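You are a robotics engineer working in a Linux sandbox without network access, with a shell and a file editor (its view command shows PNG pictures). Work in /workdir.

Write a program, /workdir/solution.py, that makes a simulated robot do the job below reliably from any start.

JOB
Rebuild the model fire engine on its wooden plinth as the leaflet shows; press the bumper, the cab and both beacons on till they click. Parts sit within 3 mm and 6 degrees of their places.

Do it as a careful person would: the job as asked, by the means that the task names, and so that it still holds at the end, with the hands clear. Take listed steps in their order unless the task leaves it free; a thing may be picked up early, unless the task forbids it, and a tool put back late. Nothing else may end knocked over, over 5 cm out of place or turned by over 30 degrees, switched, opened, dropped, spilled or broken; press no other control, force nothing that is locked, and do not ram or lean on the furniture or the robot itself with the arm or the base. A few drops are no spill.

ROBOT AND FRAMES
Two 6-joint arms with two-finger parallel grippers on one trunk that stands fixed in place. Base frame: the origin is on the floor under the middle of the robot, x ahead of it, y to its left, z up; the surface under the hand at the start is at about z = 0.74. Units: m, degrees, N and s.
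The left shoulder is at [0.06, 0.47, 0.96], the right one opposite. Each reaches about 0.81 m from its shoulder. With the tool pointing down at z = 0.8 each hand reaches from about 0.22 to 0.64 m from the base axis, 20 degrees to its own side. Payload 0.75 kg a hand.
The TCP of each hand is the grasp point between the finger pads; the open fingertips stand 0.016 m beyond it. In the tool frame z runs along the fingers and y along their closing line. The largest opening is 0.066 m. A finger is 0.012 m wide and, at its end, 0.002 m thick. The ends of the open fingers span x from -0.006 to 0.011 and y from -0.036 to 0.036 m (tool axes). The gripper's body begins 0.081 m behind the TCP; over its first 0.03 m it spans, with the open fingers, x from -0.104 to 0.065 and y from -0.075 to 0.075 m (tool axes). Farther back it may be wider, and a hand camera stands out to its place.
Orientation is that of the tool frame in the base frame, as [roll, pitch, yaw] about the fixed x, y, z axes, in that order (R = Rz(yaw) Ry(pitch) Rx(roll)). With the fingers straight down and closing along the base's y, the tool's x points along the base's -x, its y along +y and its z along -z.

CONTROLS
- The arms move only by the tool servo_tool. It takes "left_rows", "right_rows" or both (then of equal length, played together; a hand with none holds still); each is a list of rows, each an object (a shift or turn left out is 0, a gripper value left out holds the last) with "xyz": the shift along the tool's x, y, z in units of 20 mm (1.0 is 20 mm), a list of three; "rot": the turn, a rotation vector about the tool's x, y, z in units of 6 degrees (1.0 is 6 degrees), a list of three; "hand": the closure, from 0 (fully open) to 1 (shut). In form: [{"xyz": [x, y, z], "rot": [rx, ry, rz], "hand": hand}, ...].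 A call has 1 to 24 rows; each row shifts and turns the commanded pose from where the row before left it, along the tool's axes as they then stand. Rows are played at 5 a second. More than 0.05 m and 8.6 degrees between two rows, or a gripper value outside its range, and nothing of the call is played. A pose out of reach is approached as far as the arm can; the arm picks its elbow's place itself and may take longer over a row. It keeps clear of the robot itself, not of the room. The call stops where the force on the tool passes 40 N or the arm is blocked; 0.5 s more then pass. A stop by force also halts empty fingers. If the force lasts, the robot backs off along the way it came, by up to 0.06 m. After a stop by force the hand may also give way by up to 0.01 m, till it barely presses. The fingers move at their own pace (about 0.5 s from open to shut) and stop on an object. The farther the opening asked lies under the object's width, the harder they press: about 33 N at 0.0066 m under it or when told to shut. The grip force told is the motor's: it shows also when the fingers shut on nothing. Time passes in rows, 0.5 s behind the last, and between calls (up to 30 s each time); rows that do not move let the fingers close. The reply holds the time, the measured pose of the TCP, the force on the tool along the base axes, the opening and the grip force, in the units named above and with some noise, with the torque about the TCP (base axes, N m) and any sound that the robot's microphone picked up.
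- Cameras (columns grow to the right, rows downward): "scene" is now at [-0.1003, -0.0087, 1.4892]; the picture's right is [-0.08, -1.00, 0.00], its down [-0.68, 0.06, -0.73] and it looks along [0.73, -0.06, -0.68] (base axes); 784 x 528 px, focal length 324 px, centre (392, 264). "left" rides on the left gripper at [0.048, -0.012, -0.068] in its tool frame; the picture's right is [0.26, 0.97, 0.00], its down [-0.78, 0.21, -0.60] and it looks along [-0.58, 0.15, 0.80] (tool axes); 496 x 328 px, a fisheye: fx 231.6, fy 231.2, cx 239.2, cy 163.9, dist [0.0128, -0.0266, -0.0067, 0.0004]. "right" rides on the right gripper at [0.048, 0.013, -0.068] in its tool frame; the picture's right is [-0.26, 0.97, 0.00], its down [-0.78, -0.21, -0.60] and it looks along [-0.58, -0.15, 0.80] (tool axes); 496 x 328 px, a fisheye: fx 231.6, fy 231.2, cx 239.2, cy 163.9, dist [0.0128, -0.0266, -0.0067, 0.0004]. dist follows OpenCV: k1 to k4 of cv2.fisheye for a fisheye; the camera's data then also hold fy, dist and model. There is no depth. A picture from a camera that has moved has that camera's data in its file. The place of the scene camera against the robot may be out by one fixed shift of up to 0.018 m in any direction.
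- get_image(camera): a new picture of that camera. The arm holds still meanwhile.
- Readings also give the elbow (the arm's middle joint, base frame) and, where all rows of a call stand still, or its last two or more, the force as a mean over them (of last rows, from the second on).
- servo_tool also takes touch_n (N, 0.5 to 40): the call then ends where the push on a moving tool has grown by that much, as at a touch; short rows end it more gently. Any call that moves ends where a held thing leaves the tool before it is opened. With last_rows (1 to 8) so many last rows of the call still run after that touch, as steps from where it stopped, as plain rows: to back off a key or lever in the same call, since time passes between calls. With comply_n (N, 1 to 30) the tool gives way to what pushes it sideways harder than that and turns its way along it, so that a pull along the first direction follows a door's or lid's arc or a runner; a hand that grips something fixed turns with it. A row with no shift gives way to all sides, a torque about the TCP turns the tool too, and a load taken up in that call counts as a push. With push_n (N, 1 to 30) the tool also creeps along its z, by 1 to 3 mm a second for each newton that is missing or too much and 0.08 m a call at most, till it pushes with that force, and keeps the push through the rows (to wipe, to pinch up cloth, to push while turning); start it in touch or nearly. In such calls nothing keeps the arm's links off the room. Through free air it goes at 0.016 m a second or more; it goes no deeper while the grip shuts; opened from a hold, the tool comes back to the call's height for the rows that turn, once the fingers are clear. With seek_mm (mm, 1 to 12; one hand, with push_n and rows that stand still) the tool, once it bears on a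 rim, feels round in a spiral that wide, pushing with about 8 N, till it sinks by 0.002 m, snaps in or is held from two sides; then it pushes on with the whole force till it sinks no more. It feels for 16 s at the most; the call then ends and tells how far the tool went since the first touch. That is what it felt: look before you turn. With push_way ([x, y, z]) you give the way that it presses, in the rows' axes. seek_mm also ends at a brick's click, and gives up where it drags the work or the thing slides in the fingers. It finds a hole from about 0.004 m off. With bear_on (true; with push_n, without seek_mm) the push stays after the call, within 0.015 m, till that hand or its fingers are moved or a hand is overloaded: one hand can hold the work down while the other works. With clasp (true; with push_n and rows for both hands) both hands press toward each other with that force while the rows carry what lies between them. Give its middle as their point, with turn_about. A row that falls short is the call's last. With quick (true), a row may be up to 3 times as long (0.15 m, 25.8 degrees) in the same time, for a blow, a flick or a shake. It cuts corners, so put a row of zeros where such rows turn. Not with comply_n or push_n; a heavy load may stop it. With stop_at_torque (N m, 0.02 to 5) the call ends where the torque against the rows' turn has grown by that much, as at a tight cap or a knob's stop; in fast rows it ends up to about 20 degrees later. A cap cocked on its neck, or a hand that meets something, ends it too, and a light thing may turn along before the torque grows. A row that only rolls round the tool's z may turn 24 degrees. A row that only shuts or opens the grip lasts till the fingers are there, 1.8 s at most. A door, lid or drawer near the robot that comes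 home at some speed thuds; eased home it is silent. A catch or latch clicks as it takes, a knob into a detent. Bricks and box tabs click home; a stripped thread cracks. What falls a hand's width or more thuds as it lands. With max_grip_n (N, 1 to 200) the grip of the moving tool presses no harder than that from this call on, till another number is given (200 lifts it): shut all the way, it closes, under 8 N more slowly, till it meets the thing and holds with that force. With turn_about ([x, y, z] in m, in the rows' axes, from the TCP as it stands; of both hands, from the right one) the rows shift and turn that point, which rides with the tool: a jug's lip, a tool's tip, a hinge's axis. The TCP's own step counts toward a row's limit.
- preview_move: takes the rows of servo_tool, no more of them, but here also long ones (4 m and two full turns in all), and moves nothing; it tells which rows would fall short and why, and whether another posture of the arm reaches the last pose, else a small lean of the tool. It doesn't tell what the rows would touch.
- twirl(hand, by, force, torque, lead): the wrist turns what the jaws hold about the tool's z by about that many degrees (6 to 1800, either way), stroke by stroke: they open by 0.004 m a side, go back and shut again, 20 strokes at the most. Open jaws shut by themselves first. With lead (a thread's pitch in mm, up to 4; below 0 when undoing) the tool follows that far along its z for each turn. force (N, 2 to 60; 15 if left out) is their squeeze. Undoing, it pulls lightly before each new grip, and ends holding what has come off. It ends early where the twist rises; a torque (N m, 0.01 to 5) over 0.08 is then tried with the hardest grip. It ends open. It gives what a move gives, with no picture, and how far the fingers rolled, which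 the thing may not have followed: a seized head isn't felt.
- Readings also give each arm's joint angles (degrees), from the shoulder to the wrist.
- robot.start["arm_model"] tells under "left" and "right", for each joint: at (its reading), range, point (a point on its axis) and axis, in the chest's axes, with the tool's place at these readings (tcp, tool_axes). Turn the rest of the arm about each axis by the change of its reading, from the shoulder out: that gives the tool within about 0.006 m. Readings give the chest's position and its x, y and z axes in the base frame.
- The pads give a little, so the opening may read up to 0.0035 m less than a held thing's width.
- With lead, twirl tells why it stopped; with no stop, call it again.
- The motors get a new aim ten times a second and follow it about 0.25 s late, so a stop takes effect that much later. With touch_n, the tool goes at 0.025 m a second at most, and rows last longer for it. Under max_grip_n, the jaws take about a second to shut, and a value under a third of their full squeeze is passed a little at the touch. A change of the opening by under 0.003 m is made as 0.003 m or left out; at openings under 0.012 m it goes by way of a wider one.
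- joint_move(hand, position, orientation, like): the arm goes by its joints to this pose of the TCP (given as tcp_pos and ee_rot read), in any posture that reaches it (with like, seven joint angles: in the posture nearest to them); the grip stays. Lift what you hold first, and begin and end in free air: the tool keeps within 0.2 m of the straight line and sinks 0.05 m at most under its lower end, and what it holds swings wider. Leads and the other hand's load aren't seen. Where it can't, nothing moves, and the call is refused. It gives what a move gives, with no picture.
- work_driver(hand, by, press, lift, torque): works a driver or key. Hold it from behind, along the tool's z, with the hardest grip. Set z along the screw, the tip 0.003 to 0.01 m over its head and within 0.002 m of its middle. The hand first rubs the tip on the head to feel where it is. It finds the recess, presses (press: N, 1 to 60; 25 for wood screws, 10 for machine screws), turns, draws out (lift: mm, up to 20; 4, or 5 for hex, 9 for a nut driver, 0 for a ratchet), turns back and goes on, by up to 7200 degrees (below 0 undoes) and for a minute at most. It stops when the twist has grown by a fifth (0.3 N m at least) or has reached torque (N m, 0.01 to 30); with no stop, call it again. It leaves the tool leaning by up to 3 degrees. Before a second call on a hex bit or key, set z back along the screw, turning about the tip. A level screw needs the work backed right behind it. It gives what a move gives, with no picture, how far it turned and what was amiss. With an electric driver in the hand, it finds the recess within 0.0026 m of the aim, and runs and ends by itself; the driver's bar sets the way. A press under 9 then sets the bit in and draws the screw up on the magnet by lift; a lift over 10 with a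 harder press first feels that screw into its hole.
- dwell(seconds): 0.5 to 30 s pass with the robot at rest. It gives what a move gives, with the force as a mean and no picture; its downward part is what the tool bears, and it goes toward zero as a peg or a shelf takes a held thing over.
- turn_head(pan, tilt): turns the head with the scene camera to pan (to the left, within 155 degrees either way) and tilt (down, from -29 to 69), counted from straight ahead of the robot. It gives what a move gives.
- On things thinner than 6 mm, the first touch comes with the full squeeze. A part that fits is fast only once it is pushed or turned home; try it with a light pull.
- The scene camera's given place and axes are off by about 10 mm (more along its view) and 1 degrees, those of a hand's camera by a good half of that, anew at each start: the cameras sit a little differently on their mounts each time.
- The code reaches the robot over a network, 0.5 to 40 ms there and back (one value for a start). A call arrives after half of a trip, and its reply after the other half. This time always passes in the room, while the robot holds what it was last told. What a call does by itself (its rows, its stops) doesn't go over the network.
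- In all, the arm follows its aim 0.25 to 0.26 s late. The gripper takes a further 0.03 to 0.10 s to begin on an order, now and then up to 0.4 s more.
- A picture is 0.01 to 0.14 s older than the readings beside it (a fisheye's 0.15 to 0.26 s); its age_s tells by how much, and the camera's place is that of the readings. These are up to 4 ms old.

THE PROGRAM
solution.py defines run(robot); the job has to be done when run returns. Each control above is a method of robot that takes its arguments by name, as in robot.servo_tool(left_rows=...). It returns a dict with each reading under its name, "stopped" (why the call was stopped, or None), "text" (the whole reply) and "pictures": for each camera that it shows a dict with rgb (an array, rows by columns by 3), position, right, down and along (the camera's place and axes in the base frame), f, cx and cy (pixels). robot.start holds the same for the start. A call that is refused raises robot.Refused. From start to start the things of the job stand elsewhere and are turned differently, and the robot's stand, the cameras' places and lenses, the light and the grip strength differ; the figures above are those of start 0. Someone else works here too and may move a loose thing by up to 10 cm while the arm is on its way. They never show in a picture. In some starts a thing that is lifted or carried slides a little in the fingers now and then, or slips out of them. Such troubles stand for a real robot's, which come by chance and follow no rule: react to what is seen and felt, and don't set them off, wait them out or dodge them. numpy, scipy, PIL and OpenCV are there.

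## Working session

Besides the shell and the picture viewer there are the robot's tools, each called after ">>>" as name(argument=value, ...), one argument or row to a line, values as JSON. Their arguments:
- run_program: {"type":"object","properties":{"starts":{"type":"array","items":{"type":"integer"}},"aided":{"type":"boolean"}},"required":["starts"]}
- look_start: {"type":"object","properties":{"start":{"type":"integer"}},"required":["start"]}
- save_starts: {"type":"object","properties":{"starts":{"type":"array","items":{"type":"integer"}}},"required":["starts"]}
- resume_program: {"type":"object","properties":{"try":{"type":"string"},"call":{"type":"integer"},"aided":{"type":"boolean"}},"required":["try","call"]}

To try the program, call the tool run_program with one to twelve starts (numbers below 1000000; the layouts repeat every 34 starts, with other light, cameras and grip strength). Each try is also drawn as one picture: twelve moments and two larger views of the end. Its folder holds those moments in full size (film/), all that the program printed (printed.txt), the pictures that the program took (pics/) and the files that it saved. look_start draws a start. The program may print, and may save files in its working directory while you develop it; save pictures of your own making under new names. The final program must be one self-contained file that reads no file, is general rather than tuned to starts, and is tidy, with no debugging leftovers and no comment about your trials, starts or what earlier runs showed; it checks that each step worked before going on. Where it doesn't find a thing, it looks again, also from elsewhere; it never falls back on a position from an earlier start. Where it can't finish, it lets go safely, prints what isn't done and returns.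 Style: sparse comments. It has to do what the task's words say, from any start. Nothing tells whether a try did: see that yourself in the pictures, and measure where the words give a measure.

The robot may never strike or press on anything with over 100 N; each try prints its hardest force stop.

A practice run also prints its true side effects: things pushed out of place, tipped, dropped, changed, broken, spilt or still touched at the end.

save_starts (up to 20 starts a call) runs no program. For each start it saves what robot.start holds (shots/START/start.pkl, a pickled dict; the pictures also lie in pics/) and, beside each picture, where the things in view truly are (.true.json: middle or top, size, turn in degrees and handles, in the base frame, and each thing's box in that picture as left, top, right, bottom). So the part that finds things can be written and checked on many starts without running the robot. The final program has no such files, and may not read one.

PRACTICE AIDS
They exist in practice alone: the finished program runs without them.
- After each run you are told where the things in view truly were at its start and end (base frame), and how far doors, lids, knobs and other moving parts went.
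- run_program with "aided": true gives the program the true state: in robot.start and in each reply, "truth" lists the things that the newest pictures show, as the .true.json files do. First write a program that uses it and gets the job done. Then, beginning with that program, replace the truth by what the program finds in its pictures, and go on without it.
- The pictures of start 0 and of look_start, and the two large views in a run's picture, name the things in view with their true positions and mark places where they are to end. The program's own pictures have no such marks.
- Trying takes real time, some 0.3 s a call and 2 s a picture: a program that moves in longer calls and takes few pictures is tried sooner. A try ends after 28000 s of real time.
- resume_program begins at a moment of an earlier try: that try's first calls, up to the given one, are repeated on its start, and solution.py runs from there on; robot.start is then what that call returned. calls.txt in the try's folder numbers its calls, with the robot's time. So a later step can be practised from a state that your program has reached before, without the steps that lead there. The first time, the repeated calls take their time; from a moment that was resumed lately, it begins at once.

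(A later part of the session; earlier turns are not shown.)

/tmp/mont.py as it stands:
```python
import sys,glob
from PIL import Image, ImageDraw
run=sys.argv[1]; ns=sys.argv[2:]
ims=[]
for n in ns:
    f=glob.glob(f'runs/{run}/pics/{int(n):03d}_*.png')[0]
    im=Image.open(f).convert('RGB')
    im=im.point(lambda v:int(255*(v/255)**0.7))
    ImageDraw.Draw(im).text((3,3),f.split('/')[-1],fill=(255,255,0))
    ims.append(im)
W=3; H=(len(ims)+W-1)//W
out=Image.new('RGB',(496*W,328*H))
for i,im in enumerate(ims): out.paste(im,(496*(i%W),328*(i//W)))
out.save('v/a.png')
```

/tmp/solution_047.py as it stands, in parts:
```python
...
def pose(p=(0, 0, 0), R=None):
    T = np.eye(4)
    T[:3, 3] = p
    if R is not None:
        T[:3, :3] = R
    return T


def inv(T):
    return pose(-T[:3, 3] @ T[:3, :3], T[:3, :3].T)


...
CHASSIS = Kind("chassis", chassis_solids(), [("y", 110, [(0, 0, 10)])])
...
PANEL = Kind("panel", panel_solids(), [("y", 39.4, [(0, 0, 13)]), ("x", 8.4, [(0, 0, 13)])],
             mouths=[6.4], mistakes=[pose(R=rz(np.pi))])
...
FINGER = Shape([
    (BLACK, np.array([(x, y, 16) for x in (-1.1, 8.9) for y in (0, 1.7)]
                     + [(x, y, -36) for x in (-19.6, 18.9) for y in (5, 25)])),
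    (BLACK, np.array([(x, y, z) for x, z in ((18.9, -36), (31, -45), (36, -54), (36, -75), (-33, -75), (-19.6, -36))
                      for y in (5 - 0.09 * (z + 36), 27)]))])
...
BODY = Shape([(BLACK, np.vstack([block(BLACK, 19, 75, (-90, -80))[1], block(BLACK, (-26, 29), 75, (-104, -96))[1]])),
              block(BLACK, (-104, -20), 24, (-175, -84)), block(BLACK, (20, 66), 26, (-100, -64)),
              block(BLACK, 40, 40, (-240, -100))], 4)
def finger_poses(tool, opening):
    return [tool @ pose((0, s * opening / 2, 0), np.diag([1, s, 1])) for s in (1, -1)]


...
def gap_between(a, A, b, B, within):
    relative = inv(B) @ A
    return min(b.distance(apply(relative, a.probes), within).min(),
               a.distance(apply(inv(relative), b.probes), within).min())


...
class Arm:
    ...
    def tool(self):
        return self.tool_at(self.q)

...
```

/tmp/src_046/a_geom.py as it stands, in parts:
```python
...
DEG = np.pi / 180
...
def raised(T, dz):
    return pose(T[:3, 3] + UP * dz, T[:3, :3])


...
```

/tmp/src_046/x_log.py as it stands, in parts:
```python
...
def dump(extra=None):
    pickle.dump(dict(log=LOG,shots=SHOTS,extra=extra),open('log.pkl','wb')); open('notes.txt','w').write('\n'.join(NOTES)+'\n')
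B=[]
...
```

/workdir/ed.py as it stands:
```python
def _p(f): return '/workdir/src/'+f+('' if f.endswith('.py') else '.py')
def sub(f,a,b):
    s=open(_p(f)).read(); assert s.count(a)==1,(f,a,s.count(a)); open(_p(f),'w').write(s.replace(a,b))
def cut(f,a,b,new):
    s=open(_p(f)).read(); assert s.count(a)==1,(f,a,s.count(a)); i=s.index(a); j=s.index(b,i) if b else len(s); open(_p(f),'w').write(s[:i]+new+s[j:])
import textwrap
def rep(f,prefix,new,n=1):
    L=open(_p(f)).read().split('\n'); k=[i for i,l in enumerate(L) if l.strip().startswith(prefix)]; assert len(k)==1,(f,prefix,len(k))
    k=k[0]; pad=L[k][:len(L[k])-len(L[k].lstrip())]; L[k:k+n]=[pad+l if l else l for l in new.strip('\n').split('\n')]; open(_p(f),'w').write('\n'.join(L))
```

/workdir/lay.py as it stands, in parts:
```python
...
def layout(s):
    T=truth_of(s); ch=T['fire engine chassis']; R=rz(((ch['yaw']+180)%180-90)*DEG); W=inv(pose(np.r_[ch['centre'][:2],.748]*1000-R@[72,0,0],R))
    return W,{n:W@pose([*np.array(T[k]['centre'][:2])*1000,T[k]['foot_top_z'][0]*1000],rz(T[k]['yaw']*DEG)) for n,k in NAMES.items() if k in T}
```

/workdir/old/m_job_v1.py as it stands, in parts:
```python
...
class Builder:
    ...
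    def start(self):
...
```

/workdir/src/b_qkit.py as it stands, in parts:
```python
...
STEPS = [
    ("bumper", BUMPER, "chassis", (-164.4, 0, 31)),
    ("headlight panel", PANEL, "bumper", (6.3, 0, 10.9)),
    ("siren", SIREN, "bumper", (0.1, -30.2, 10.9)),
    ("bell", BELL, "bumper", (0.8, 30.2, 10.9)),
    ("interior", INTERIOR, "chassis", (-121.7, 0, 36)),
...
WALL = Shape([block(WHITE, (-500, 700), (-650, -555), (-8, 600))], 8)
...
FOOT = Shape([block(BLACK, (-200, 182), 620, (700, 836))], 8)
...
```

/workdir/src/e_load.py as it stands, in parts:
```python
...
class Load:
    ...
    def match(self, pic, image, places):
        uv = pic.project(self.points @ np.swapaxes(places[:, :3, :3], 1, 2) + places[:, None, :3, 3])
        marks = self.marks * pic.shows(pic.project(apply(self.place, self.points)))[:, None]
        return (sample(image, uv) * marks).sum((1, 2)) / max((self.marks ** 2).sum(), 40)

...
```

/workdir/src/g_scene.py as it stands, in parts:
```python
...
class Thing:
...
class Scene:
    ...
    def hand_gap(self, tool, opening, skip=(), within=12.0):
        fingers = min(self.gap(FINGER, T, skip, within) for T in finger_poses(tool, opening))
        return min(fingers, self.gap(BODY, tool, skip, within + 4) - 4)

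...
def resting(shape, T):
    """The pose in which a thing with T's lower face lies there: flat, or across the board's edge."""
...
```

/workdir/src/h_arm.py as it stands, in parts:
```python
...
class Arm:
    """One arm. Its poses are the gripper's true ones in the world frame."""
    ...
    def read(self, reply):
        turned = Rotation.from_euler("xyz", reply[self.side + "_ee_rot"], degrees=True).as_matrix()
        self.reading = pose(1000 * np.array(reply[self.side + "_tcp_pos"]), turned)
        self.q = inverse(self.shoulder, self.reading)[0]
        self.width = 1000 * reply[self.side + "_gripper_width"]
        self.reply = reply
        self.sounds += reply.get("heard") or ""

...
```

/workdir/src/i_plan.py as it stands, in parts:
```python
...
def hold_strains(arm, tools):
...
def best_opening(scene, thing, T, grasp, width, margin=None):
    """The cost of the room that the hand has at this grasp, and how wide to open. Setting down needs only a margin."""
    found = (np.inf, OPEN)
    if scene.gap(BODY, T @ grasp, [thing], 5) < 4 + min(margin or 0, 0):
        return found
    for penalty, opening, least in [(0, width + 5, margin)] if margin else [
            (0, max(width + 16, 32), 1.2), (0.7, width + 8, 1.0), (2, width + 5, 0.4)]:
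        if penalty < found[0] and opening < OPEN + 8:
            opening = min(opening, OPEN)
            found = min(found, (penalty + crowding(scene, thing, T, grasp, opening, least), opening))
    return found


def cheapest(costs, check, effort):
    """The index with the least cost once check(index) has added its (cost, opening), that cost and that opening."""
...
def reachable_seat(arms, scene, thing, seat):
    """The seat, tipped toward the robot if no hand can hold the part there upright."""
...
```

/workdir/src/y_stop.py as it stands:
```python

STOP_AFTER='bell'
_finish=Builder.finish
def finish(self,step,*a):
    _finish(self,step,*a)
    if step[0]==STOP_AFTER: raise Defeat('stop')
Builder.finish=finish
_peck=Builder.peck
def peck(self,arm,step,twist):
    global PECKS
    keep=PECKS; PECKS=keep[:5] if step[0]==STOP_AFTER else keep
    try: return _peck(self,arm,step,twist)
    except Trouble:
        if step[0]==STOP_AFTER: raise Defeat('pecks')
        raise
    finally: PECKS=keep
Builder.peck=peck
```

View /workdir/v/a.png

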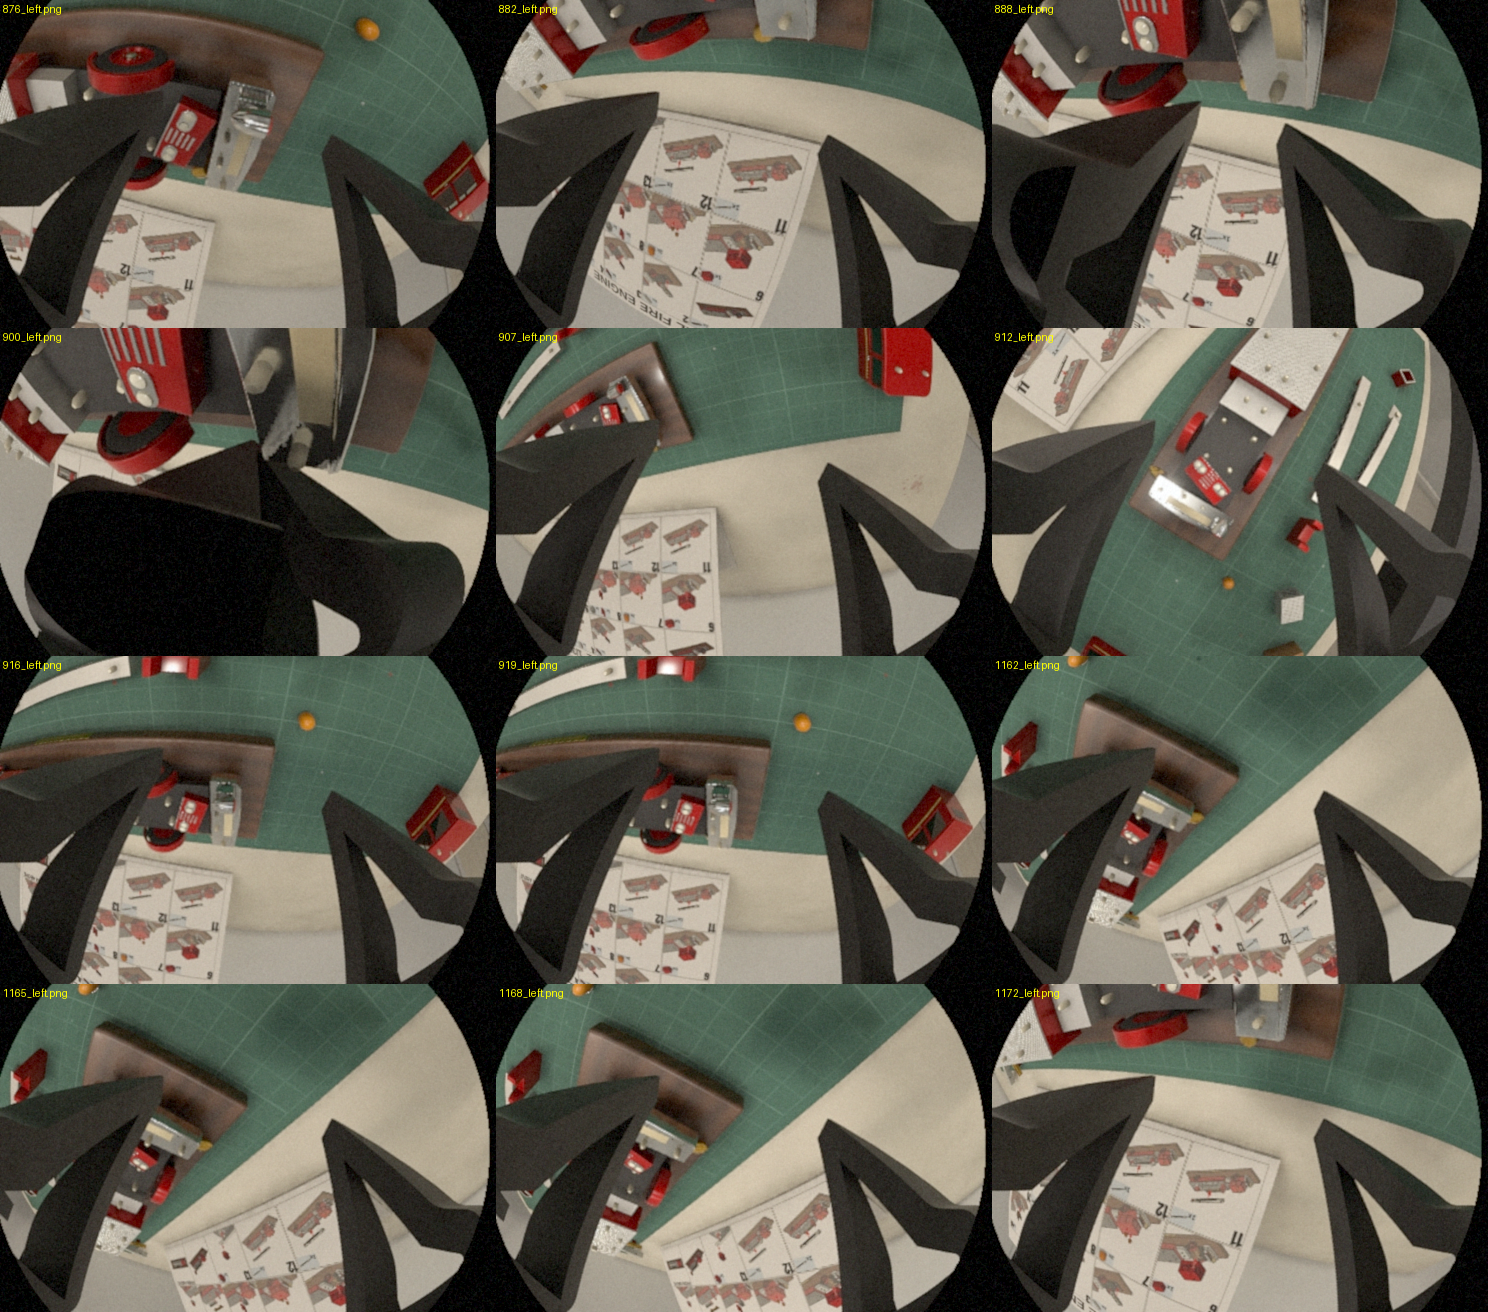

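```bash
cd /workdir && cat > /tmp/pk.py <<'E'
import glob,re,sys,collections
import numpy as np
st=collections.defaultdict(list)
for f in sorted(glob.glob('runs/04[0-8]_*/notes.txt')):
    L=open(f).read().split('\n'); cur=None; threads=[]; last=None
    def flush():
        if cur and threads: st[cur[0]].append((f.split('/')[1],cur,[t for t in threads]))
    for l in L:
        m=re.match(r'\[(\d+)\] PLAN (.*?) (left|right) cost ([\d.]+)',l)
        if m:
            flush(); cur=(m[2],m[3],float(m[4])); threads=[]; last=None; continue
        m=re.match(r'\[(\d+)\]\s+down (-?[\d.]+) \[(.*?)\]',l)
        if m:
            v=[float(x) for x in m[3].split()]
            if last is None or int(m[1])!=last+1: threads.append([])
            threads[-1].append((float(m[2]),*v)); last=int(m[1])
    flush()
import pickle; pickle.dump(dict(st),open('/tmp/pk.pkl','wb'))
for k,v in st.items():
    print(k,len(v),sorted(collections.Counter(len(t) for _,_,t in v).items()))
for k in ('bell','siren'):
  for r,c,t in st[k]:
    if len(t)>1 or c[1]=='right': print(k,r,c,[(len(x),round(x[-1][3],1),round(min(y[3] for y in x),1)) for x in t])
E
./py /tmp/pk.py
```

```text
bumper 40 [(1, 39), (2, 1)]
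headlight panel 41 [(1, 38), (2, 1), (7, 1), (14, 1)]
siren 40 [(1, 40)]
bell 44 [(1, 35), (2, 5), (3, 2), (8, 1), (14, 1)]
interior 38 [(1, 37), (2, 1)]
cab 37 [(1, 34), (2, 2), (4, 1)]
left beacon 39 [(1, 38), (2, 1)]
right beacon 37 [(1, 35), (6, 1), (8, 1)]
engine cover 37 [(1, 36), (2, 1)]
cradle 36 [(1, 36)]
ladder 36 [(1, 33), (2, 3)]
locker 35 [(1, 35)]
turret 35 [(1, 35)]
main boom 35 [(1, 34), (7, 1)]
basket boom 35 [(1, 34), (2, 1)]
basket 35 [(1, 35)]
bell 040_start155 ('bell', 'left', 1.1) [(22, 5.6, 5.6), (17, 5.6, 5.6), (26, 6.4, 6.4), (22, 5.9, 5.9), (21, 6.7, 6.7), (21, 7.0, 7.0), (23, 7.5, 7.4), (25, 7.0, 7.0), (20, 7.4, 7.4), (21, 7.5, 7.4), (25, 7.3, 7.3), (20, 6.2, 6.2), (23, 6.7, 6.6), (6, 7.0, 7.0)]
bell 040_start155 ('bell', 'left', 1.1) [(22, 4.3, 4.3), (18, 2.7, 2.7)]
bell 041_start163 ('bell', 'left', 1.4) [(13, 4.7, 4.7), (10, 0.5, 0.5)]
bell 041_start164 ('bell', 'right', 21.6) [(17, 1.3, 1.2)]
bell 042_start200 ('bell', 'left', 1.7) [(19, 4.8, 4.7), (14, -0.0, -0.0)]
bell 042_start204 ('bell', 'left', 1.9) [(21, 4.6, 4.5), (9, -0.8, -0.8)]
bell 042_start205 ('bell', 'left', 7.9) [(16, 4.3, 4.2), (21, -1.4, -1.4)]
bell 043_start208 ('bell', 'left', 4.5) [(22, 5.9, 5.9), (30, 5.6, 5.6), (21, 5.7, 5.7), (15, 5.6, 5.5), (21, 5.8, 5.8), (13, 4.7, 3.4), (11, 4.7, 4.7), (10, 3.0, 3.0)]
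bell 043_start209 ('bell', 'right', 0.1) [(20, -1.4, -1.4)]
bell 043_start209 ('bell', 'right', 1.9) [(14, 13.4, 13.4), (14, 14.4, 14.3), (13, 2.6, 2.6)]
bell 043_start209 ('bell', 'right', 2.0) [(21, -0.4, -0.4)]
bell 044_start209 ('bell', 'right', 0.1) [(20, -0.5, -0.5)]
bell 048_start229 ('bell', 'right', 7.3) [(20, 8.0, 3.4), (19, 8.1, 8.1), (15, 0.4, 0.4)]
siren 043_start209 ('siren', 'right', 2.2) [(18, -0.9, -0.9)]
siren 044_start209 ('siren', 'right', 2.2) [(21, 0.8, 0.8)]
```

```bash
cd /workdir && cat dev.py | head -40; sed -n 273,300p src/b_qkit.py; grep -n "^PAD\|^FAN" src/*.py; grep -n "def hand_gap" -A14 src/g_scene.py
```

```text
import os
os.environ['OPENBLAS_NUM_THREADS']='1'
import glob,pickle,sys,time,json
from util import montage,lastrun,loadlog
def note(*a): pass
for f in sorted(glob.glob('/workdir/src/[a-w]_*.py')): exec(compile(open(f).read(),f,'exec'))
np.set_printoptions(suppress=True,linewidth=200,precision=2)
SHO={'left':np.array([60,470,960.]),'right':np.array([60,-470,960.])}
def readpose(r,h): return pose(1000*np.array(r[h+'_tcp_pos']),Rotation.from_euler('xyz',r[h+'_ee_rot'],degrees=True).as_matrix())
def fmt(x): return str(np.r_[x[:3],x[3:]/DEG].round(2))
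KINDS={k.name:k for k in [CHASSIS]+[s[1] for s in STEPS]}
class Run:
    def __init__(s,d):
        s.d=d if os.path.isdir(d) else '/workdir/runs/'+d; D=pickle.load(open(s.d+'/log.pkl','rb')); s.log,s.extra=D['log'],D['extra']; s.shots={x['n']:x for x in D['shots']}
        s.data={p['n']:(c,p) for _,_,r in s.log for c,p in (r.get('pictures') or {}).items()}
        s.files=sorted((f for f in glob.glob(s.d+'/pics/*.png') if '/000_' not in f),key=lambda f:int(os.path.basename(f).split('_')[0]))
    def pic(s,n,mask=True):
        c,p=s.data[n]; pic=Picture(dict(p,rgb=cv2.imread(s.files[n-1])[:,:,::-1].copy())); pic.n=n
        if n in s.shots:
            x=s.shots[n]; pic.T=x['T']; pic.opening=x['opening']; pic.side=c
            pic.mount=[y for y in s.shots.values() if y['side']==c][-1]['mount']
            if mask:
                a=Arm.__new__(Arm); a.mount=pic.mount; a.finger_margin=3; a.mask_fingers(pic)
        return pic
    def show(s,n,sc=2,only=None):
        from mfit import wire
        pic=s.pic(n,False); x=s.shots.get(n); im=cv2.resize((255*np.clip(pic.rgb/255*1.15,0,1)**.7).astype(np.uint8),None,fx=sc,fy=sc,interpolation=cv2.INTER_CUBIC)
        if not x or only==(): return im
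        tool=pic.T@inv(pic.mount)
        for F in finger_poses(tool,x['opening']): im=wire(pic,FINGERTIP,F,sc,im=im,col=(255,0,255)) if np.linalg.det(F)>0 else wire(pic,Shape([(0,FINGER.solids[0][1]*[1,-1,1])]),F@np.diag([1,-1,1,1]),sc,im=im,col=(255,0,255))
        pic=s.pic(n)
        for k,T in x['things']:
            if x['load'] and k==x['load'][0] or only and k not in only: continue
            if apply(inv(pic.T),T[:3,3])[2]>-50: im=wire(pic,KINDS[k].shape,T,sc,im=im)
        if x['load']: im=wire(pic,KINDS[x['load'][0]].shape,tool@x['load'][1],sc,im=im,col=(255,255,0))
        return im
def appraised(r,ns):
    pics=[r.pic(n) for n in ns]
    for side in ('left','right'):
        a=Arm.__new__(Arm); a.mats=[]; some=[p for p in pics if p.side==side]

# The gripper in its tool frame; a finger's y counts outward from its pad.
FINGER = Shape([
    (BLACK, np.array([(x, y, 16) for x in (-1.1, 8.9) for y in (0, 1.7)]
                     + [(x, y, -36) for x in (-19.6, 18.9) for y in (5, 25)])),
    (BLACK, np.array([(x, y, z) for x, z in ((18.9, -36), (31, -45), (36, -54), (36, -75), (-33, -75), (-19.6, -36))
                      for y in (5 - 0.09 * (z + 36), 27)]))])
FINGERTIP = Shape(FINGER.solids[:1])
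KNUCKLE = [(BLACK, np.array([  # the finger's root as the camera sees it
    (x, y, z) for x, z in ((18.9, -36), (25.8, -44), (28, -48), (31, -75), (-33, -75), (-19.6, -36))
    for y in (5 - 0.09 * (z + 36), 27)]))]
BODY = Shape([(BLACK, np.vstack([block(BLACK, 19, 75, (-90, -80))[1], block(BLACK, (-26, 29), 75, (-104, -96))[1]])),
              block(BLACK, (-104, -20), 24, (-175, -84)), block(BLACK, (20, 66), 26, (-100, -64)),
              block(BLACK, 40, 40, (-240, -100))], 4)


def finger_poses(tool, opening):
    return [tool @ pose((0, s * opening / 2, 0), np.diag([1, s, 1])) for s in (1, -1)]
src/b_qkit.py:122:PAD = np.array([3.9, 0, 13.5])
src/b_qkit.py:123:FAN = np.array([pose(R=ry(a) @ rz(b)) @ pose(-PAD) for a in np.arange(0, 360, 7.5) * DEG for b in (0, np.pi)])
60:    def hand_gap(self, tool, opening, skip=(), within=12.0):
61-        fingers = min(self.gap(FINGER, T, skip, within) for T in finger_poses(tool, opening))
62-        return min(fingers, self.gap(BODY, tool, skip, within + 4) - 4)
63-
64-    def blocks(self, eye, target):
65-        """Whether anything but what lies at the target stands in the line of sight."""
66-        end = target + 12 * unit(eye - target)
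67-        return any(thing.shape.hides(apply(inv(thing.T), eye), apply(inv(thing.T), [end]))[0]
68-                   for thing in self.things[1:] if np.linalg.norm(thing.centre - target) > 5)
69-
70-    def screens(self, thing, eye):
71-        """The things that may stand between the eye and this one."""
72-        sight, out = thing.centre - eye, []
73-        for other in self.things[1:]:
74-            t = np.clip((other.centre - eye) @ sight / (sight @ sight), 0, 1)
```

```bash
cd /workdir && cat > /tmp/g1.py <<'E'
import pickle,sys
src=open('/tmp/solution_047.py').read(); exec(src)
np.set_printoptions(suppress=True,precision=2,linewidth=200)
d=pickle.load(open('runs/048_start229/log.pkl','rb'))
for s in d['shots'][-6:]:
    th=dict(s['things']); B=th['bumper']; tool=s['T']@inv(s['mount'])
    print(s['n'],s['side'],s['opening'],'tool in bumper\n',(inv(B)@tool)[:3])
    if s['load']:
        P=inv(B)@tool@s['load'][1]; print('bell',P[:3,3],P[:3,2])
        seat=B@pose((0.8,30.2,10.9))
        for dz in (12,8,6,4,2,0):
            T=pose(B[:3,:3]@(np.array([0.8,30.2,10.9+dz])-P[:3,3]))@tool
            print(dz,[round(gap_between(FINGER,F,PANEL.shape,th['panel'],20),2) for F in finger_poses(T,s['opening'])], round(gap_between(BODY,T,CHASSIS.shape,th['chassis'],40),1))
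E
./py /tmp/g1.py; ./py /tmp/mont.py 048_start229 $(ls runs/048_start229/pics | grep png | sort -n | tail -6 | cut -d_ -f1)
```

```text
63 right 11.799999999999999 tool in bumper
 [[  -0.57   -0.7    -0.43   29.62]
 [  -0.56    0.71   -0.42 -186.11]
 [   0.61    0.     -0.8   -11.35]]
64 right 12.0 tool in bumper
 [[-0.2   0.97 -0.16  1.22]
 [ 0.77  0.25  0.58 19.22]
 [ 0.6  -0.01 -0.8  59.02]]
bell [-1.45 29.95 39.38] [0.01 0.01 1.  ]
12 [np.float64(3.97), np.float64(5.11)] 40.0
8 [np.float64(1.11), np.float64(4.45)] 40.0
6 [np.float64(0.26), np.float64(3.96)] 40.0
4 [np.float64(0.3), np.float64(3.71)] 40.0
2 [np.float64(0.3), np.float64(3.45)] 40.0
0 [np.float64(0.31), np.float64(3.01)] 40.0
65 right 12.0 tool in bumper
 [[-0.22  0.96 -0.16  2.34]
 [ 0.77  0.27  0.59 20.03]
 [ 0.61  0.01 -0.8  42.94]]
bell [-0.23 30.83 23.47] [-0. -0.  1.]
12 [np.float64(3.9), np.float64(5.09)] 40.0
8 [np.float64(1.1), np.float64(4.24)] 40.0
6 [np.float64(0.23), np.float64(3.92)] 40.0
4 [np.float64(0.26), np.float64(3.67)] 40.0
2 [np.float64(0.26), np.float64(3.34)] 40.0
0 [np.float64(0.27), np.float64(2.75)] 40.0
66 right 12.0 tool in bumper
 [[-0.2   0.97 -0.15  3.89]
 [ 0.77  0.25  0.58 18.7 ]
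 [ 0.6  -0.   -0.8  38.79]]
bell [ 1.35 29.41 19.26] [0. 0. 1.]
12 [np.float64(3.92), np.float64(5.14)] 40.0
8 [np.float64(1.07), np.float64(4.39)] 40.0
6 [np.float64(0.22), np.float64(4.05)] 40.0
4 [np.float64(0.26), np.float64(3.82)] 40.0
2 [np.float64(0.26), np.float64(3.58)] 40.0
0 [np.float64(0.26), np.float64(2.96)] 40.0
67 right 12.0 tool in bumper
 [[-0.2   0.97 -0.15  2.87]
 [ 0.77  0.25  0.59 21.  ]
 [ 0.6   0.   -0.8  40.58]]
bell [ 0.37 31.69 21.21] [0. 0. 1.]
12 [np.float64(3.81), np.float64(5.12)] 40.0
8 [np.float64(0.96), np.float64(4.28)] 40.0
6 [np.float64(0.27), np.float64(4.05)] 40.0
4 [np.float64(0.31), np.float64(3.82)] 40.0
2 [np.float64(0.31), np.float64(3.42)] 40.0
0 [np.float64(0.31), np.float64(2.98)] 40.0
68 left 65.9 tool in bumper
 [[ -0.75  -0.63   0.2  -41.99]
 [ -0.61   0.78   0.17  13.85]
 [ -0.26   0.01  -0.97  75.33]]
```

```bash
cd /workdir && cat fake2.py; ls shots | tr '\n' ' '; sed -n 1,59p src/g_scene.py; grep -n "def gap_between" -A22 src/*.py
```

```text
# dry run with the scene given: checks the job code for slips of the pen
import sys; src=open('/workdir/fake.py').read().replace('run(Fake(int(sys.argv[1])))',''); exec(src)
import os; sys.path.insert(0,'/workdir'); os.chdir('/workdir'); import lay
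W,P=lay.layout(int(sys.argv[1])); os.chdir('/tmp/fk'); real=ns['Scene'].detect; calls=[]
def detect(self,kinds,pics,least=0):
    kinds=self.missing(kinds)
    calls.append(1); out=[]
    if len(calls)==2: return []
    for n,k,*_ in STEPS+[('chassis',CHASSIS)]:
        if list(Counter(kinds).elements()).count(k)>[t.kind for t in out].count(k):
            t=Thing(k.shape,resting(k.shape,P.get(n,pose((-100,30*len(out)-300,0)))),k); t.lead=1 if len(calls)>3 or n!='siren' else 0; out.append(t); self.things.append(t)
    return out
ns['Scene'].detect=detect; ns['Thing'].gone=lambda *a:False; ns['Bench'].note_strays=lambda *a:0; ns['Scene'].likeness=lambda *a:1.2; ns['Scene'].favours=lambda *a:0.; ns['red_match']=lambda *a:0.; ns['fit_shape']=lambda shape,T,*a,**k:(T,np.eye(6),.8)
_g=ns['Arm'].grip
def grip(self,o,**k):
    r=_g(self,o,**k)
    if k: w=float(NOTES[max(i for i,n in enumerate(NOTES) if 'PLAN' in n)].split('width ')[1].split()[0]); self.width=w; self.robot.robot.r[self.side+'_gripper_width']=w/1000
    return r
ns['Arm'].grip=grip; ns['stiction']=lambda q:np.zeros(6)
run(Fake(int(sys.argv[1])))
0 1 10 11 12 13 14 15 16 17 18 19 2 20 21 22 23 24 25 26 27 28 29 3 30 31 32 33 4 5 6 7 8 9 

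# What is known of the table

class Thing:
    def __init__(self, shape, T, kind=None):
        self.shape, self.T, self.kind = shape, T, kind
        self.pictures, self.merit, self.lead, self.fallen = [], 2.0, 1.0, False

    @property
    def centre(self):
        return apply(self.T, self.shape.middle)

    @property
    def doubtful(self):
        return self.merit < 1.2 or self.lead < 0.15

    def gone(self, pic):
        """Whether the picture shows the bare table where it is thought to lie."""
        if apply(self.T, self.shape.corners)[:, 2].min() > 3 or sharpness(pic, self.centre) < 0.25:
            return False
        evidence = evidence_at(pic, apply(self.T, self.shape.aspect(self.T, pic.T[:3, 3], 200)[0]), ANY)
        return (evidence < -0.5).sum() > max(0.25 * len(evidence), 0.45 * np.count_nonzero(evidence))

    @property
    def length(self):
        """The direction of its longer side, or nothing for a round thing."""
        return self.T[:3, self.shape.size[:2].argmax()] * (np.ptp(self.shape.size[:2]) > 1)


class Scene:
    def __init__(self):
        self.board = Thing(Shape([block(MAT, *BOARD, (TABLE, 0))], 2), pose())
        self.things, self.hazards, self.midline, self.floor = [self.board], [], 0.0, TABLE

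    @contextlib.contextmanager
    def sharing(self, things):
        """Counts these things in for a while."""
        self.things += things
        try:
            yield
        finally:
            self.things = [thing for thing in self.things if thing not in things]

    def gap(self, shape, T, skip=(), within=12.0):
        """How far the shape at T is from the table and all on it, told up to 'within'."""
        best = min(apply(T, shape.corners)[:, 2].min() - self.floor, within)
        centre = apply(T, shape.middle)
        for thing in self.things + self.hazards:
            if thing not in skip and np.linalg.norm(thing.centre - centre) < thing.shape.radius + shape.radius + best:
                best = min(best, gap_between(shape, T, thing.shape, thing.T, within))
        return best

    def sunk(self, shape, T):
        """How deep the edges of the shape at T reach into the table or anything on it."""
        edges = apply(T, shape.probes)
        gaps = [thing.shape.distance(apply(inv(thing.T), edges), 1).min() for thing in self.things]
        return -min(edges[:, 2].min() - TABLE, *gaps)

src/g_scene.py:279:def gap_between(a, A, b, B, within):
src/g_scene.py-280-    relative = inv(B) @ A
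src/g_scene.py-281-    return min(b.distance(apply(relative, a.probes), within).min(),
src/g_scene.py-282-               a.distance(apply(inv(relative), b.probes), within).min())
src/g_scene.py-283-
src/g_scene.py-284-
src/g_scene.py-285-def find_board(pic):
src/g_scene.py-286-    """The board's pose in the base frame, roughly, from the head's picture."""
src/g_scene.py-287-    step, top = 4.0, 748.0
src/g_scene.py-288-    x, y = np.meshgrid(np.arange(-100, 1000, step), np.arange(-800, 800, step))
src/g_scene.py-289-    bright = blur(pic.rgb, 1.0).sum(2) > 1.5 * np.median(pic.rgb.sum(2)[pic.green]) if pic.green.any() else pic.green
src/g_scene.py-290-    merit = np.where(pic.green, 1, np.where(bright, -0.7, 0)).astype(np.float32) * pic.free
src/g_scene.py-291-    found = []
src/g_scene.py-292-    for yaw in np.arange(-20, 20.1, 0.5) * DEG:
src/g_scene.py-293-        cells = sample(merit, pic.project(np.stack([x, y, np.full_like(x, top)], 2) @ rz(yaw).T))
src/g_scene.py-294-        cover = cv2.blur(cells, tuple(int(n) for n in 2 * BOARD / step), borderType=cv2.BORDER_CONSTANT)
src/g_scene.py-295-        best = cover > cover.max() - 0.002
src/g_scene.py-296-        found.append((cover.max(), pose(rz(yaw) @ [x[best].mean(), y[best].mean(), top], rz(yaw))))
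src/g_scene.py-297-    cover, T = max(found, key=lambda pair: pair[0])
src/g_scene.py-298-    return T if cover > 0.35 else None
src/g_scene.py-299-
src/g_scene.py-300-
src/g_scene.py-301-def fit_board(pic, T):
```

```bash
cd /workdir && cat lay.py; cat fake.py | head -40
```

```text
from dev import *
def truth_of(s):
    out={}
    for c in ('scene','left','right'):
        for t in json.load(open('shots/%d/pics/000_%s.true.json'%(s,c)))['things']:
            k=t['name']
            if 'beacon' in k:
                ks=[n for n in out if 'beacon' in n and np.hypot(*(np.array(out[n]['centre'])-t['centre'])[:2])<0.005]
                k=ks[0] if ks else 'amber beacon %d'%sum('beacon' in n for n in out)
            out[k]=t
    return out
if __name__=='__main__':
    names=set()
    for s in range(34):
        T=truth_of(s); names|=set(T)
        f=lambda n:[(np.round(np.array(t['centre'])*1000).astype(int).tolist(),t['yaw']) for k,t in T.items() if n in k]
        print(s,len(T),f('board'),f('chassis'),f('leaflet'))
    print(names)
NAMES={'bumper':'front bumper','headlight panel':'headlight panel','siren':'siren','bell':'brass bell','interior':'cab interior','cab':'fire engine cab','left beacon':'amber beacon 0','right beacon':'amber beacon 1','cradle':'boom cradle','engine cover':'engine cover','ladder':'yellow ladder','locker':'tool locker','turret':'boom turret','main boom':'main boom','basket boom':'basket boom','basket':'rescue basket','chassis':'fire engine chassis'}
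def layout(s):
    T=truth_of(s); ch=T['fire engine chassis']; R=rz(((ch['yaw']+180)%180-90)*DEG); W=inv(pose(np.r_[ch['centre'][:2],.748]*1000-R@[72,0,0],R))
    return W,{n:W@pose([*np.array(T[k]['centre'][:2])*1000,T[k]['foot_top_z'][0]*1000],rz(T[k]['yaw']*DEG)) for n,k in NAMES.items() if k in T}
"""a perfect dummy robot, to catch slips of the pen"""
import os; os.environ['OPENBLAS_NUM_THREADS']='1'
import sys,pickle,json,numpy as np
ns={}; exec(compile(open('/workdir/solution.py').read(),'solution.py','exec'),ns); globals().update({k:v for k,v in ns.items() if k[:2]!='__'})
class Fake:
    Refused=ValueError
    def __init__(s,n):
        s.start=pickle.load(open('/workdir/shots/%d/start.pkl'%n,'rb')); s.r=dict(s.start,pictures={})
        s.start['truth']=[t for c in('scene','left','right') for t in json.load(open('/workdir/shots/%d/pics/000_%s.true.json'%(n,c)))['things']]
        s.T={h:pose(1000*np.array(s.r[h+'_tcp_pos']),Rotation.from_euler('xyz',s.r[h+'_ee_rot'],degrees=True).as_matrix()) for h in('left','right')}
    def rep(s):
        for h,T in s.T.items():
            sh=np.array([60,470 if h=='left' else -470,960.]); q=inverse(sh,T)[0]; T=forward(sh,q+sag(q))
            s.r[h+'_tcp_pos']=(T[:3,3]/1000).tolist(); s.r[h+'_ee_rot']=Rotation.from_matrix(T[:3,:3]).as_euler('xyz',degrees=True).tolist()
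        return dict(s.r)
    def joint_move(s,hand,position,orientation): s.T[hand]=pose(1000*np.array(position),Rotation.from_euler('xyz',orientation,degrees=True).as_matrix()); return s.rep()
    def servo_tool(s,**k):
        for h in s.T:
            for r in k.get(h+'_rows',[]):
                x,w=np.array(r.get('xyz',[0,0,0]))*20,np.array(r.get('rot',[0,0,0]))*6; assert np.linalg.norm(x)<=50 and np.linalg.norm(w)<=8.6
                s.T[h]=s.T[h]@pose(x,turn(w*DEG))
                if 'hand' in r: s.r[h+'_gripper_width']=max(.066*(1-r['hand']),.012)
        return s.rep()
    def turn_head(s,**k): return s.rep()
    def preview_move(s,**k): return s.rep()
    def dwell(s,**k): return s.rep()
    def get_image(s,camera): return dict(pictures={camera:s.start['pictures'][camera]},text='',stopped=None)
os.makedirs('/tmp/fk',exist_ok=True); os.chdir('/tmp/fk'); ns['sight_grid']=lambda pic,g,d:(g,spread(.2,.1))
run(Fake(int(sys.argv[1])))
```

```bash
cd /workdir && cat > seats.py <<'E'
# for each layout and step: the best hold at the seat, and the room that the fingers have there
from lay import *
import lay as L
def setup(s):
    W,P=layout(s); sc=Scene(); start=pickle.load(open('shots/%d/start.pkl'%s,'rb'))
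    class R: pass
    r=R(); r.start=start; arms=[Arm(r,h,W,sc) for h in('left','right')]
    sc.things+=[Thing(WALL,pose()),Thing(FOOT,W)]; sc.midline=W[1,3]
    built={'chassis':Thing(CHASSIS.shape,resting(CHASSIS.shape,P['chassis']),CHASSIS)}; sc.things.append(built['chassis'])
    return sc,arms,built
def survey(s):
    sc,arms,built=setup(s); out=[]
    for name,kind,carrier,at in STEPS:
        seat=built[carrier].T@pose(at); thing=Thing(kind.shape,seat,kind)
        T=reachable_seat(arms,sc,thing,seat)
        if T is None: out.append((name,None))
        else:
            costs=1.5*np.array([hold_strains(arm,(T@kind.spins)[:,None]@kind.grasps) for arm in arms])+.5*kind.ranks
            f=cheapest(costs,lambda a,k,g:best_opening(sc,thing,T@kind.spins[k],kind.grasps[g],kind.widths[g],0.2),900)
            if not f: out.append((name,None))
            else:
                (a,k,g),c,o=f; tool=T@kind.spins[k]@kind.grasps[g]; w=kind.widths[g]
                gaps=[min(sc.hand_gap(raised(tool,dz),w+e,[thing],5) for dz in (0,4,8)) for e in (0,5)]
                out.append((name,'LR'[a],round(c,1),round(costs[a,k,g],1),*np.round(gaps,1).tolist(),round(np.arccos(-tool[2,2])/DEG),round(np.arccos(T[2,2])/DEG)))
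        built[name]=thing; sc.things.append(thing)
    return out
if __name__=='__main__':
    from multiprocessing import Pool
    with Pool(2) as p: res=p.map(survey,range(34))
    pickle.dump(res,open(sys.argv[1],'wb'))
    for i,(name,*_) in enumerate(STEPS):
        rows=[(s,r[i]) for s,r in enumerate(res)]
        print(name,'| '.join('%d %s'%(s,' '.join(map(str,x[1:]))) for s,x in rows if x[1] is None or min(x[4:6])<1.6 or x[2]>9))
E
time ./py seats.py /tmp/seats0.pkl
```

```text
bumper 1 L 4.1 2.7 1.3 0.8 30 0| 25 L 4.2 2.8 1.3 0.8 30 0| 28 L 6.3 4.4 1.0 0.5 38 0
headlight panel 
siren 
bell 0 L 1.5 1.3 0.0 2.2 23 0| 1 L 6.9 5.9 -0.1 2.2 45 0| 2 L 1.3 1.2 0.0 2.2 23 0| 4 L 3.4 3.2 -0.0 2.1 30 0| 6 L 1.3 1.2 0.0 2.2 23 0| 7 L 1.3 1.2 0.0 2.2 23 0| 8 L 1.4 1.2 0.0 2.2 23 0| 9 L 3.3 3.1 -0.0 2.1 30 0| 10 L 1.4 1.2 0.0 2.2 23 0| 11 L 2.0 1.8 0.0 2.2 23 0| 13 L 1.3 1.1 0.0 2.2 23 0| 16 L 1.5 1.3 0.0 2.2 23 0| 18 L 1.3 1.1 0.0 2.2 23 0| 21 L 1.4 1.2 0.0 2.2 23 0| 23 L 2.7 2.5 -0.0 2.1 30 0| 24 L 1.3 1.2 0.0 2.2 23 0| 25 R 4.9 4.0 -0.1 2.2 45 0| 27 L 1.3 1.2 0.0 2.2 23 0| 28 R 8.1 6.9 -0.6 1.0 52 0| 29 L 1.3 1.2 0.0 2.2 23 0| 30 L 1.3 1.2 0.0 2.2 23 0| 31 L 1.3 1.2 0.0 2.2 23 0| 32 L 1.4 1.2 0.0 2.2 23 0| 33 L 1.3 1.2 0.0 2.2 23 0
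interior 1 L 8.9 7.4 2.5 0.7 30 0| 9 L 4.0 2.8 3.0 1.0 23 0| 11 L 2.6 1.7 3.3 1.3 23 0
cab 
left beacon 
right beacon 
engine cover 1 R 14.1 14.1 5 5 46 8| 9 R 11.5 11.5 4.0 3.9 45 4
cradle 
ladder 
locker 
turret 
main boom 
basket boom 
basket 
real	0m30.183s
user	0m54.473s
sys	0m0.467s
```

```bash
cd /workdir && rm src/y_stop.py; cp -r src /tmp/src_047 && cat > /tmp/e9.py <<'E'
from ed import *
sub('i_plan.py','''    for penalty, opening, least in [(0, width + 5, margin)] if margin else [
            (0, max(width + 16, 32), 1.2), (0.7, width + 8, 1.0), (2, width + 5, 0.4)]:
''','''    if margin:
        ways = [(1.2 * max(2.5 - scene.hand_gap(T @ grasp, width, [thing], 3), 0) ** 2, width + 5, margin)]
    else:
        ways = [(0, max(width + 16, 32), 1.2), (0.7, width + 8, 1.0), (2, width + 5, 0.4)]
    for penalty, opening, least in ways:
''')
E
./py /tmp/e9.py && time ./py seats.py /tmp/seats1.pkl; ./py - <<'E'
import pickle
a,b=(pickle.load(open('/tmp/seats%d.pkl'%i,'rb')) for i in (0,1))
for s,(x,y) in enumerate(zip(a,b)):
    for u,v in zip(x,y):
        if u[1]!=v[1] or u[3:]!=v[3:]: print(s,*u,'->',*v[1:])
E
```

```text
bumper 1 L 5.5 3.6 1.6 1.2 23 0| 25 L 5.3 3.4 1.6 1.2 23 0| 28 L 8.6 5.5 1.3 0.8 30 0
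headlight panel 
siren 
bell 1 L 14.8 5.9 -0.1 2.2 45 0| 4 L 10.7 5.2 0.4 2.4 23 0| 9 L 10.6 3.1 -0.0 2.1 30 0| 25 R 11.3 5.6 0.4 1.8 30 0| 28 R 16.7 7.8 -0.1 2.2 45 0
interior 1 L 8.9 7.4 2.5 0.7 30 0| 9 L 4.0 2.8 3.0 1.0 23 0| 11 L 2.6 1.7 3.3 1.3 23 0
cab 
left beacon 
right beacon 
engine cover 1 R 14.1 14.1 5 5 46 8| 9 R 11.5 11.5 4.0 3.9 45 4
cradle 
ladder 
locker 
turret 
main boom 
basket boom 
basket 
0 bell L 1.5 1.3 0.0 2.2 23 0 -> L 2.5 1.9 1.8 2.6 15 0
1 bumper L 4.1 2.7 1.3 0.8 30 0 -> L 5.5 3.6 1.6 1.2 23 0
1 left beacon L 2.8 2.4 1.8 1.8 30 0 -> L 3.0 3.0 3.5 3.6 30 0
2 bell L 1.3 1.2 0.0 2.2 23 0 -> L 2.2 1.6 1.8 2.6 15 0
3 bell L 0.7 0.6 1.8 2.6 15 0 -> L 1.1 1.1 3.4 3.9 7 0
4 bell L 3.4 3.2 -0.0 2.1 30 0 -> L 10.7 5.2 0.4 2.4 23 0
4 left beacon L 1.5 1.4 2.3 2.3 23 0 -> L 1.6 1.4 2.3 2.3 22 0
4 right beacon L 2.4 2.0 1.8 1.8 30 0 -> L 2.5 2.5 3.5 3.8 30 0
5 bell R 0.0 0.0 2.1 3.5 0 0 -> R 0.0 0.0 3.1 3.4 0 0
6 bell L 1.3 1.2 0.0 2.2 23 0 -> L 2.2 1.6 1.8 2.6 15 0
7 bell L 1.3 1.2 0.0 2.2 23 0 -> L 2.0 1.4 1.8 2.6 15 0
8 bell L 1.4 1.2 0.0 2.2 23 0 -> L 2.3 1.7 1.8 2.6 15 0
9 right beacon L 2.6 2.1 1.8 1.8 30 0 -> L 2.7 2.7 3.5 3.8 30 0
10 bell L 1.4 1.2 0.0 2.2 23 0 -> L 2.1 1.5 1.8 2.6 15 0
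11 bumper L 1.5 1.0 1.9 1.8 15 0 -> L 1.9 1.6 2.2 2.2 8 0
11 bell L 2.0 1.8 0.0 2.2 23 0 -> L 3.5 2.9 1.8 2.6 15 0
13 bell L 1.3 1.1 0.0 2.2 23 0 -> L 2.0 1.4 1.8 2.6 15 0
15 bell L 0.7 0.7 1.8 2.6 15 0 -> L 1.2 1.2 3.4 3.9 7 0
16 bell L 1.5 1.3 0.0 2.2 23 0 -> L 2.4 1.8 1.8 2.6 15 0
18 bell L 1.3 1.1 0.0 2.2 23 0 -> L 1.8 1.2 1.8 2.6 15 0
19 bell L 0.9 0.8 1.8 2.6 15 0 -> L 1.4 1.4 3.4 3.9 8 0
21 bell L 1.4 1.2 0.0 2.2 23 0 -> L 2.1 1.5 1.8 2.6 15 0
23 bell L 2.7 2.5 -0.0 2.1 30 0 -> L 6.4 5.8 1.8 2.6 15 0
24 bell L 1.3 1.2 0.0 2.2 23 0 -> L 2.2 1.6 1.8 2.6 15 0
25 bumper L 4.2 2.8 1.3 0.8 30 0 -> L 5.3 3.4 1.6 1.2 23 0
25 bell R 4.9 4.0 -0.1 2.2 45 0 -> R 11.3 5.6 0.4 1.8 30 0
25 right beacon R 2.5 2.0 1.8 1.8 30 0 -> R 2.6 2.6 3.5 3.8 30 0
27 bell L 1.3 1.2 0.0 2.2 23 0 -> L 2.2 1.6 1.8 2.6 15 0
28 bumper L 6.3 4.4 1.0 0.5 38 0 -> L 8.6 5.5 1.3 0.8 30 0
28 bell R 8.1 6.9 -0.6 1.0 52 0 -> R 16.7 7.8 -0.1 2.2 45 0
28 left beacon R 2.9 2.5 1.8 1.8 30 0 -> R 3.0 3.0 3.5 3.4 30 0
29 bell L 1.3 1.2 0.0 2.2 23 0 -> L 2.2 1.6 1.8 2.6 15 0
30 bell L 1.3 1.2 0.0 2.2 23 0 -> L 2.2 1.6 1.8 2.6 15 0
31 bell L 1.3 1.2 0.0 2.2 23 0 -> L 2.2 1.6 1.8 2.6 15 0
32 bell L 1.4 1.2 0.0 2.2 23 0 -> L 2.3 1.7 1.8 2.6 15 0
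33 bell L 1.3 1.2 0.0 2.2 23 0 -> L 2.2 1.6 1.8 2.6 15 0
real	1m7.142s
user	1m58.253s
sys	0m0.539s
```

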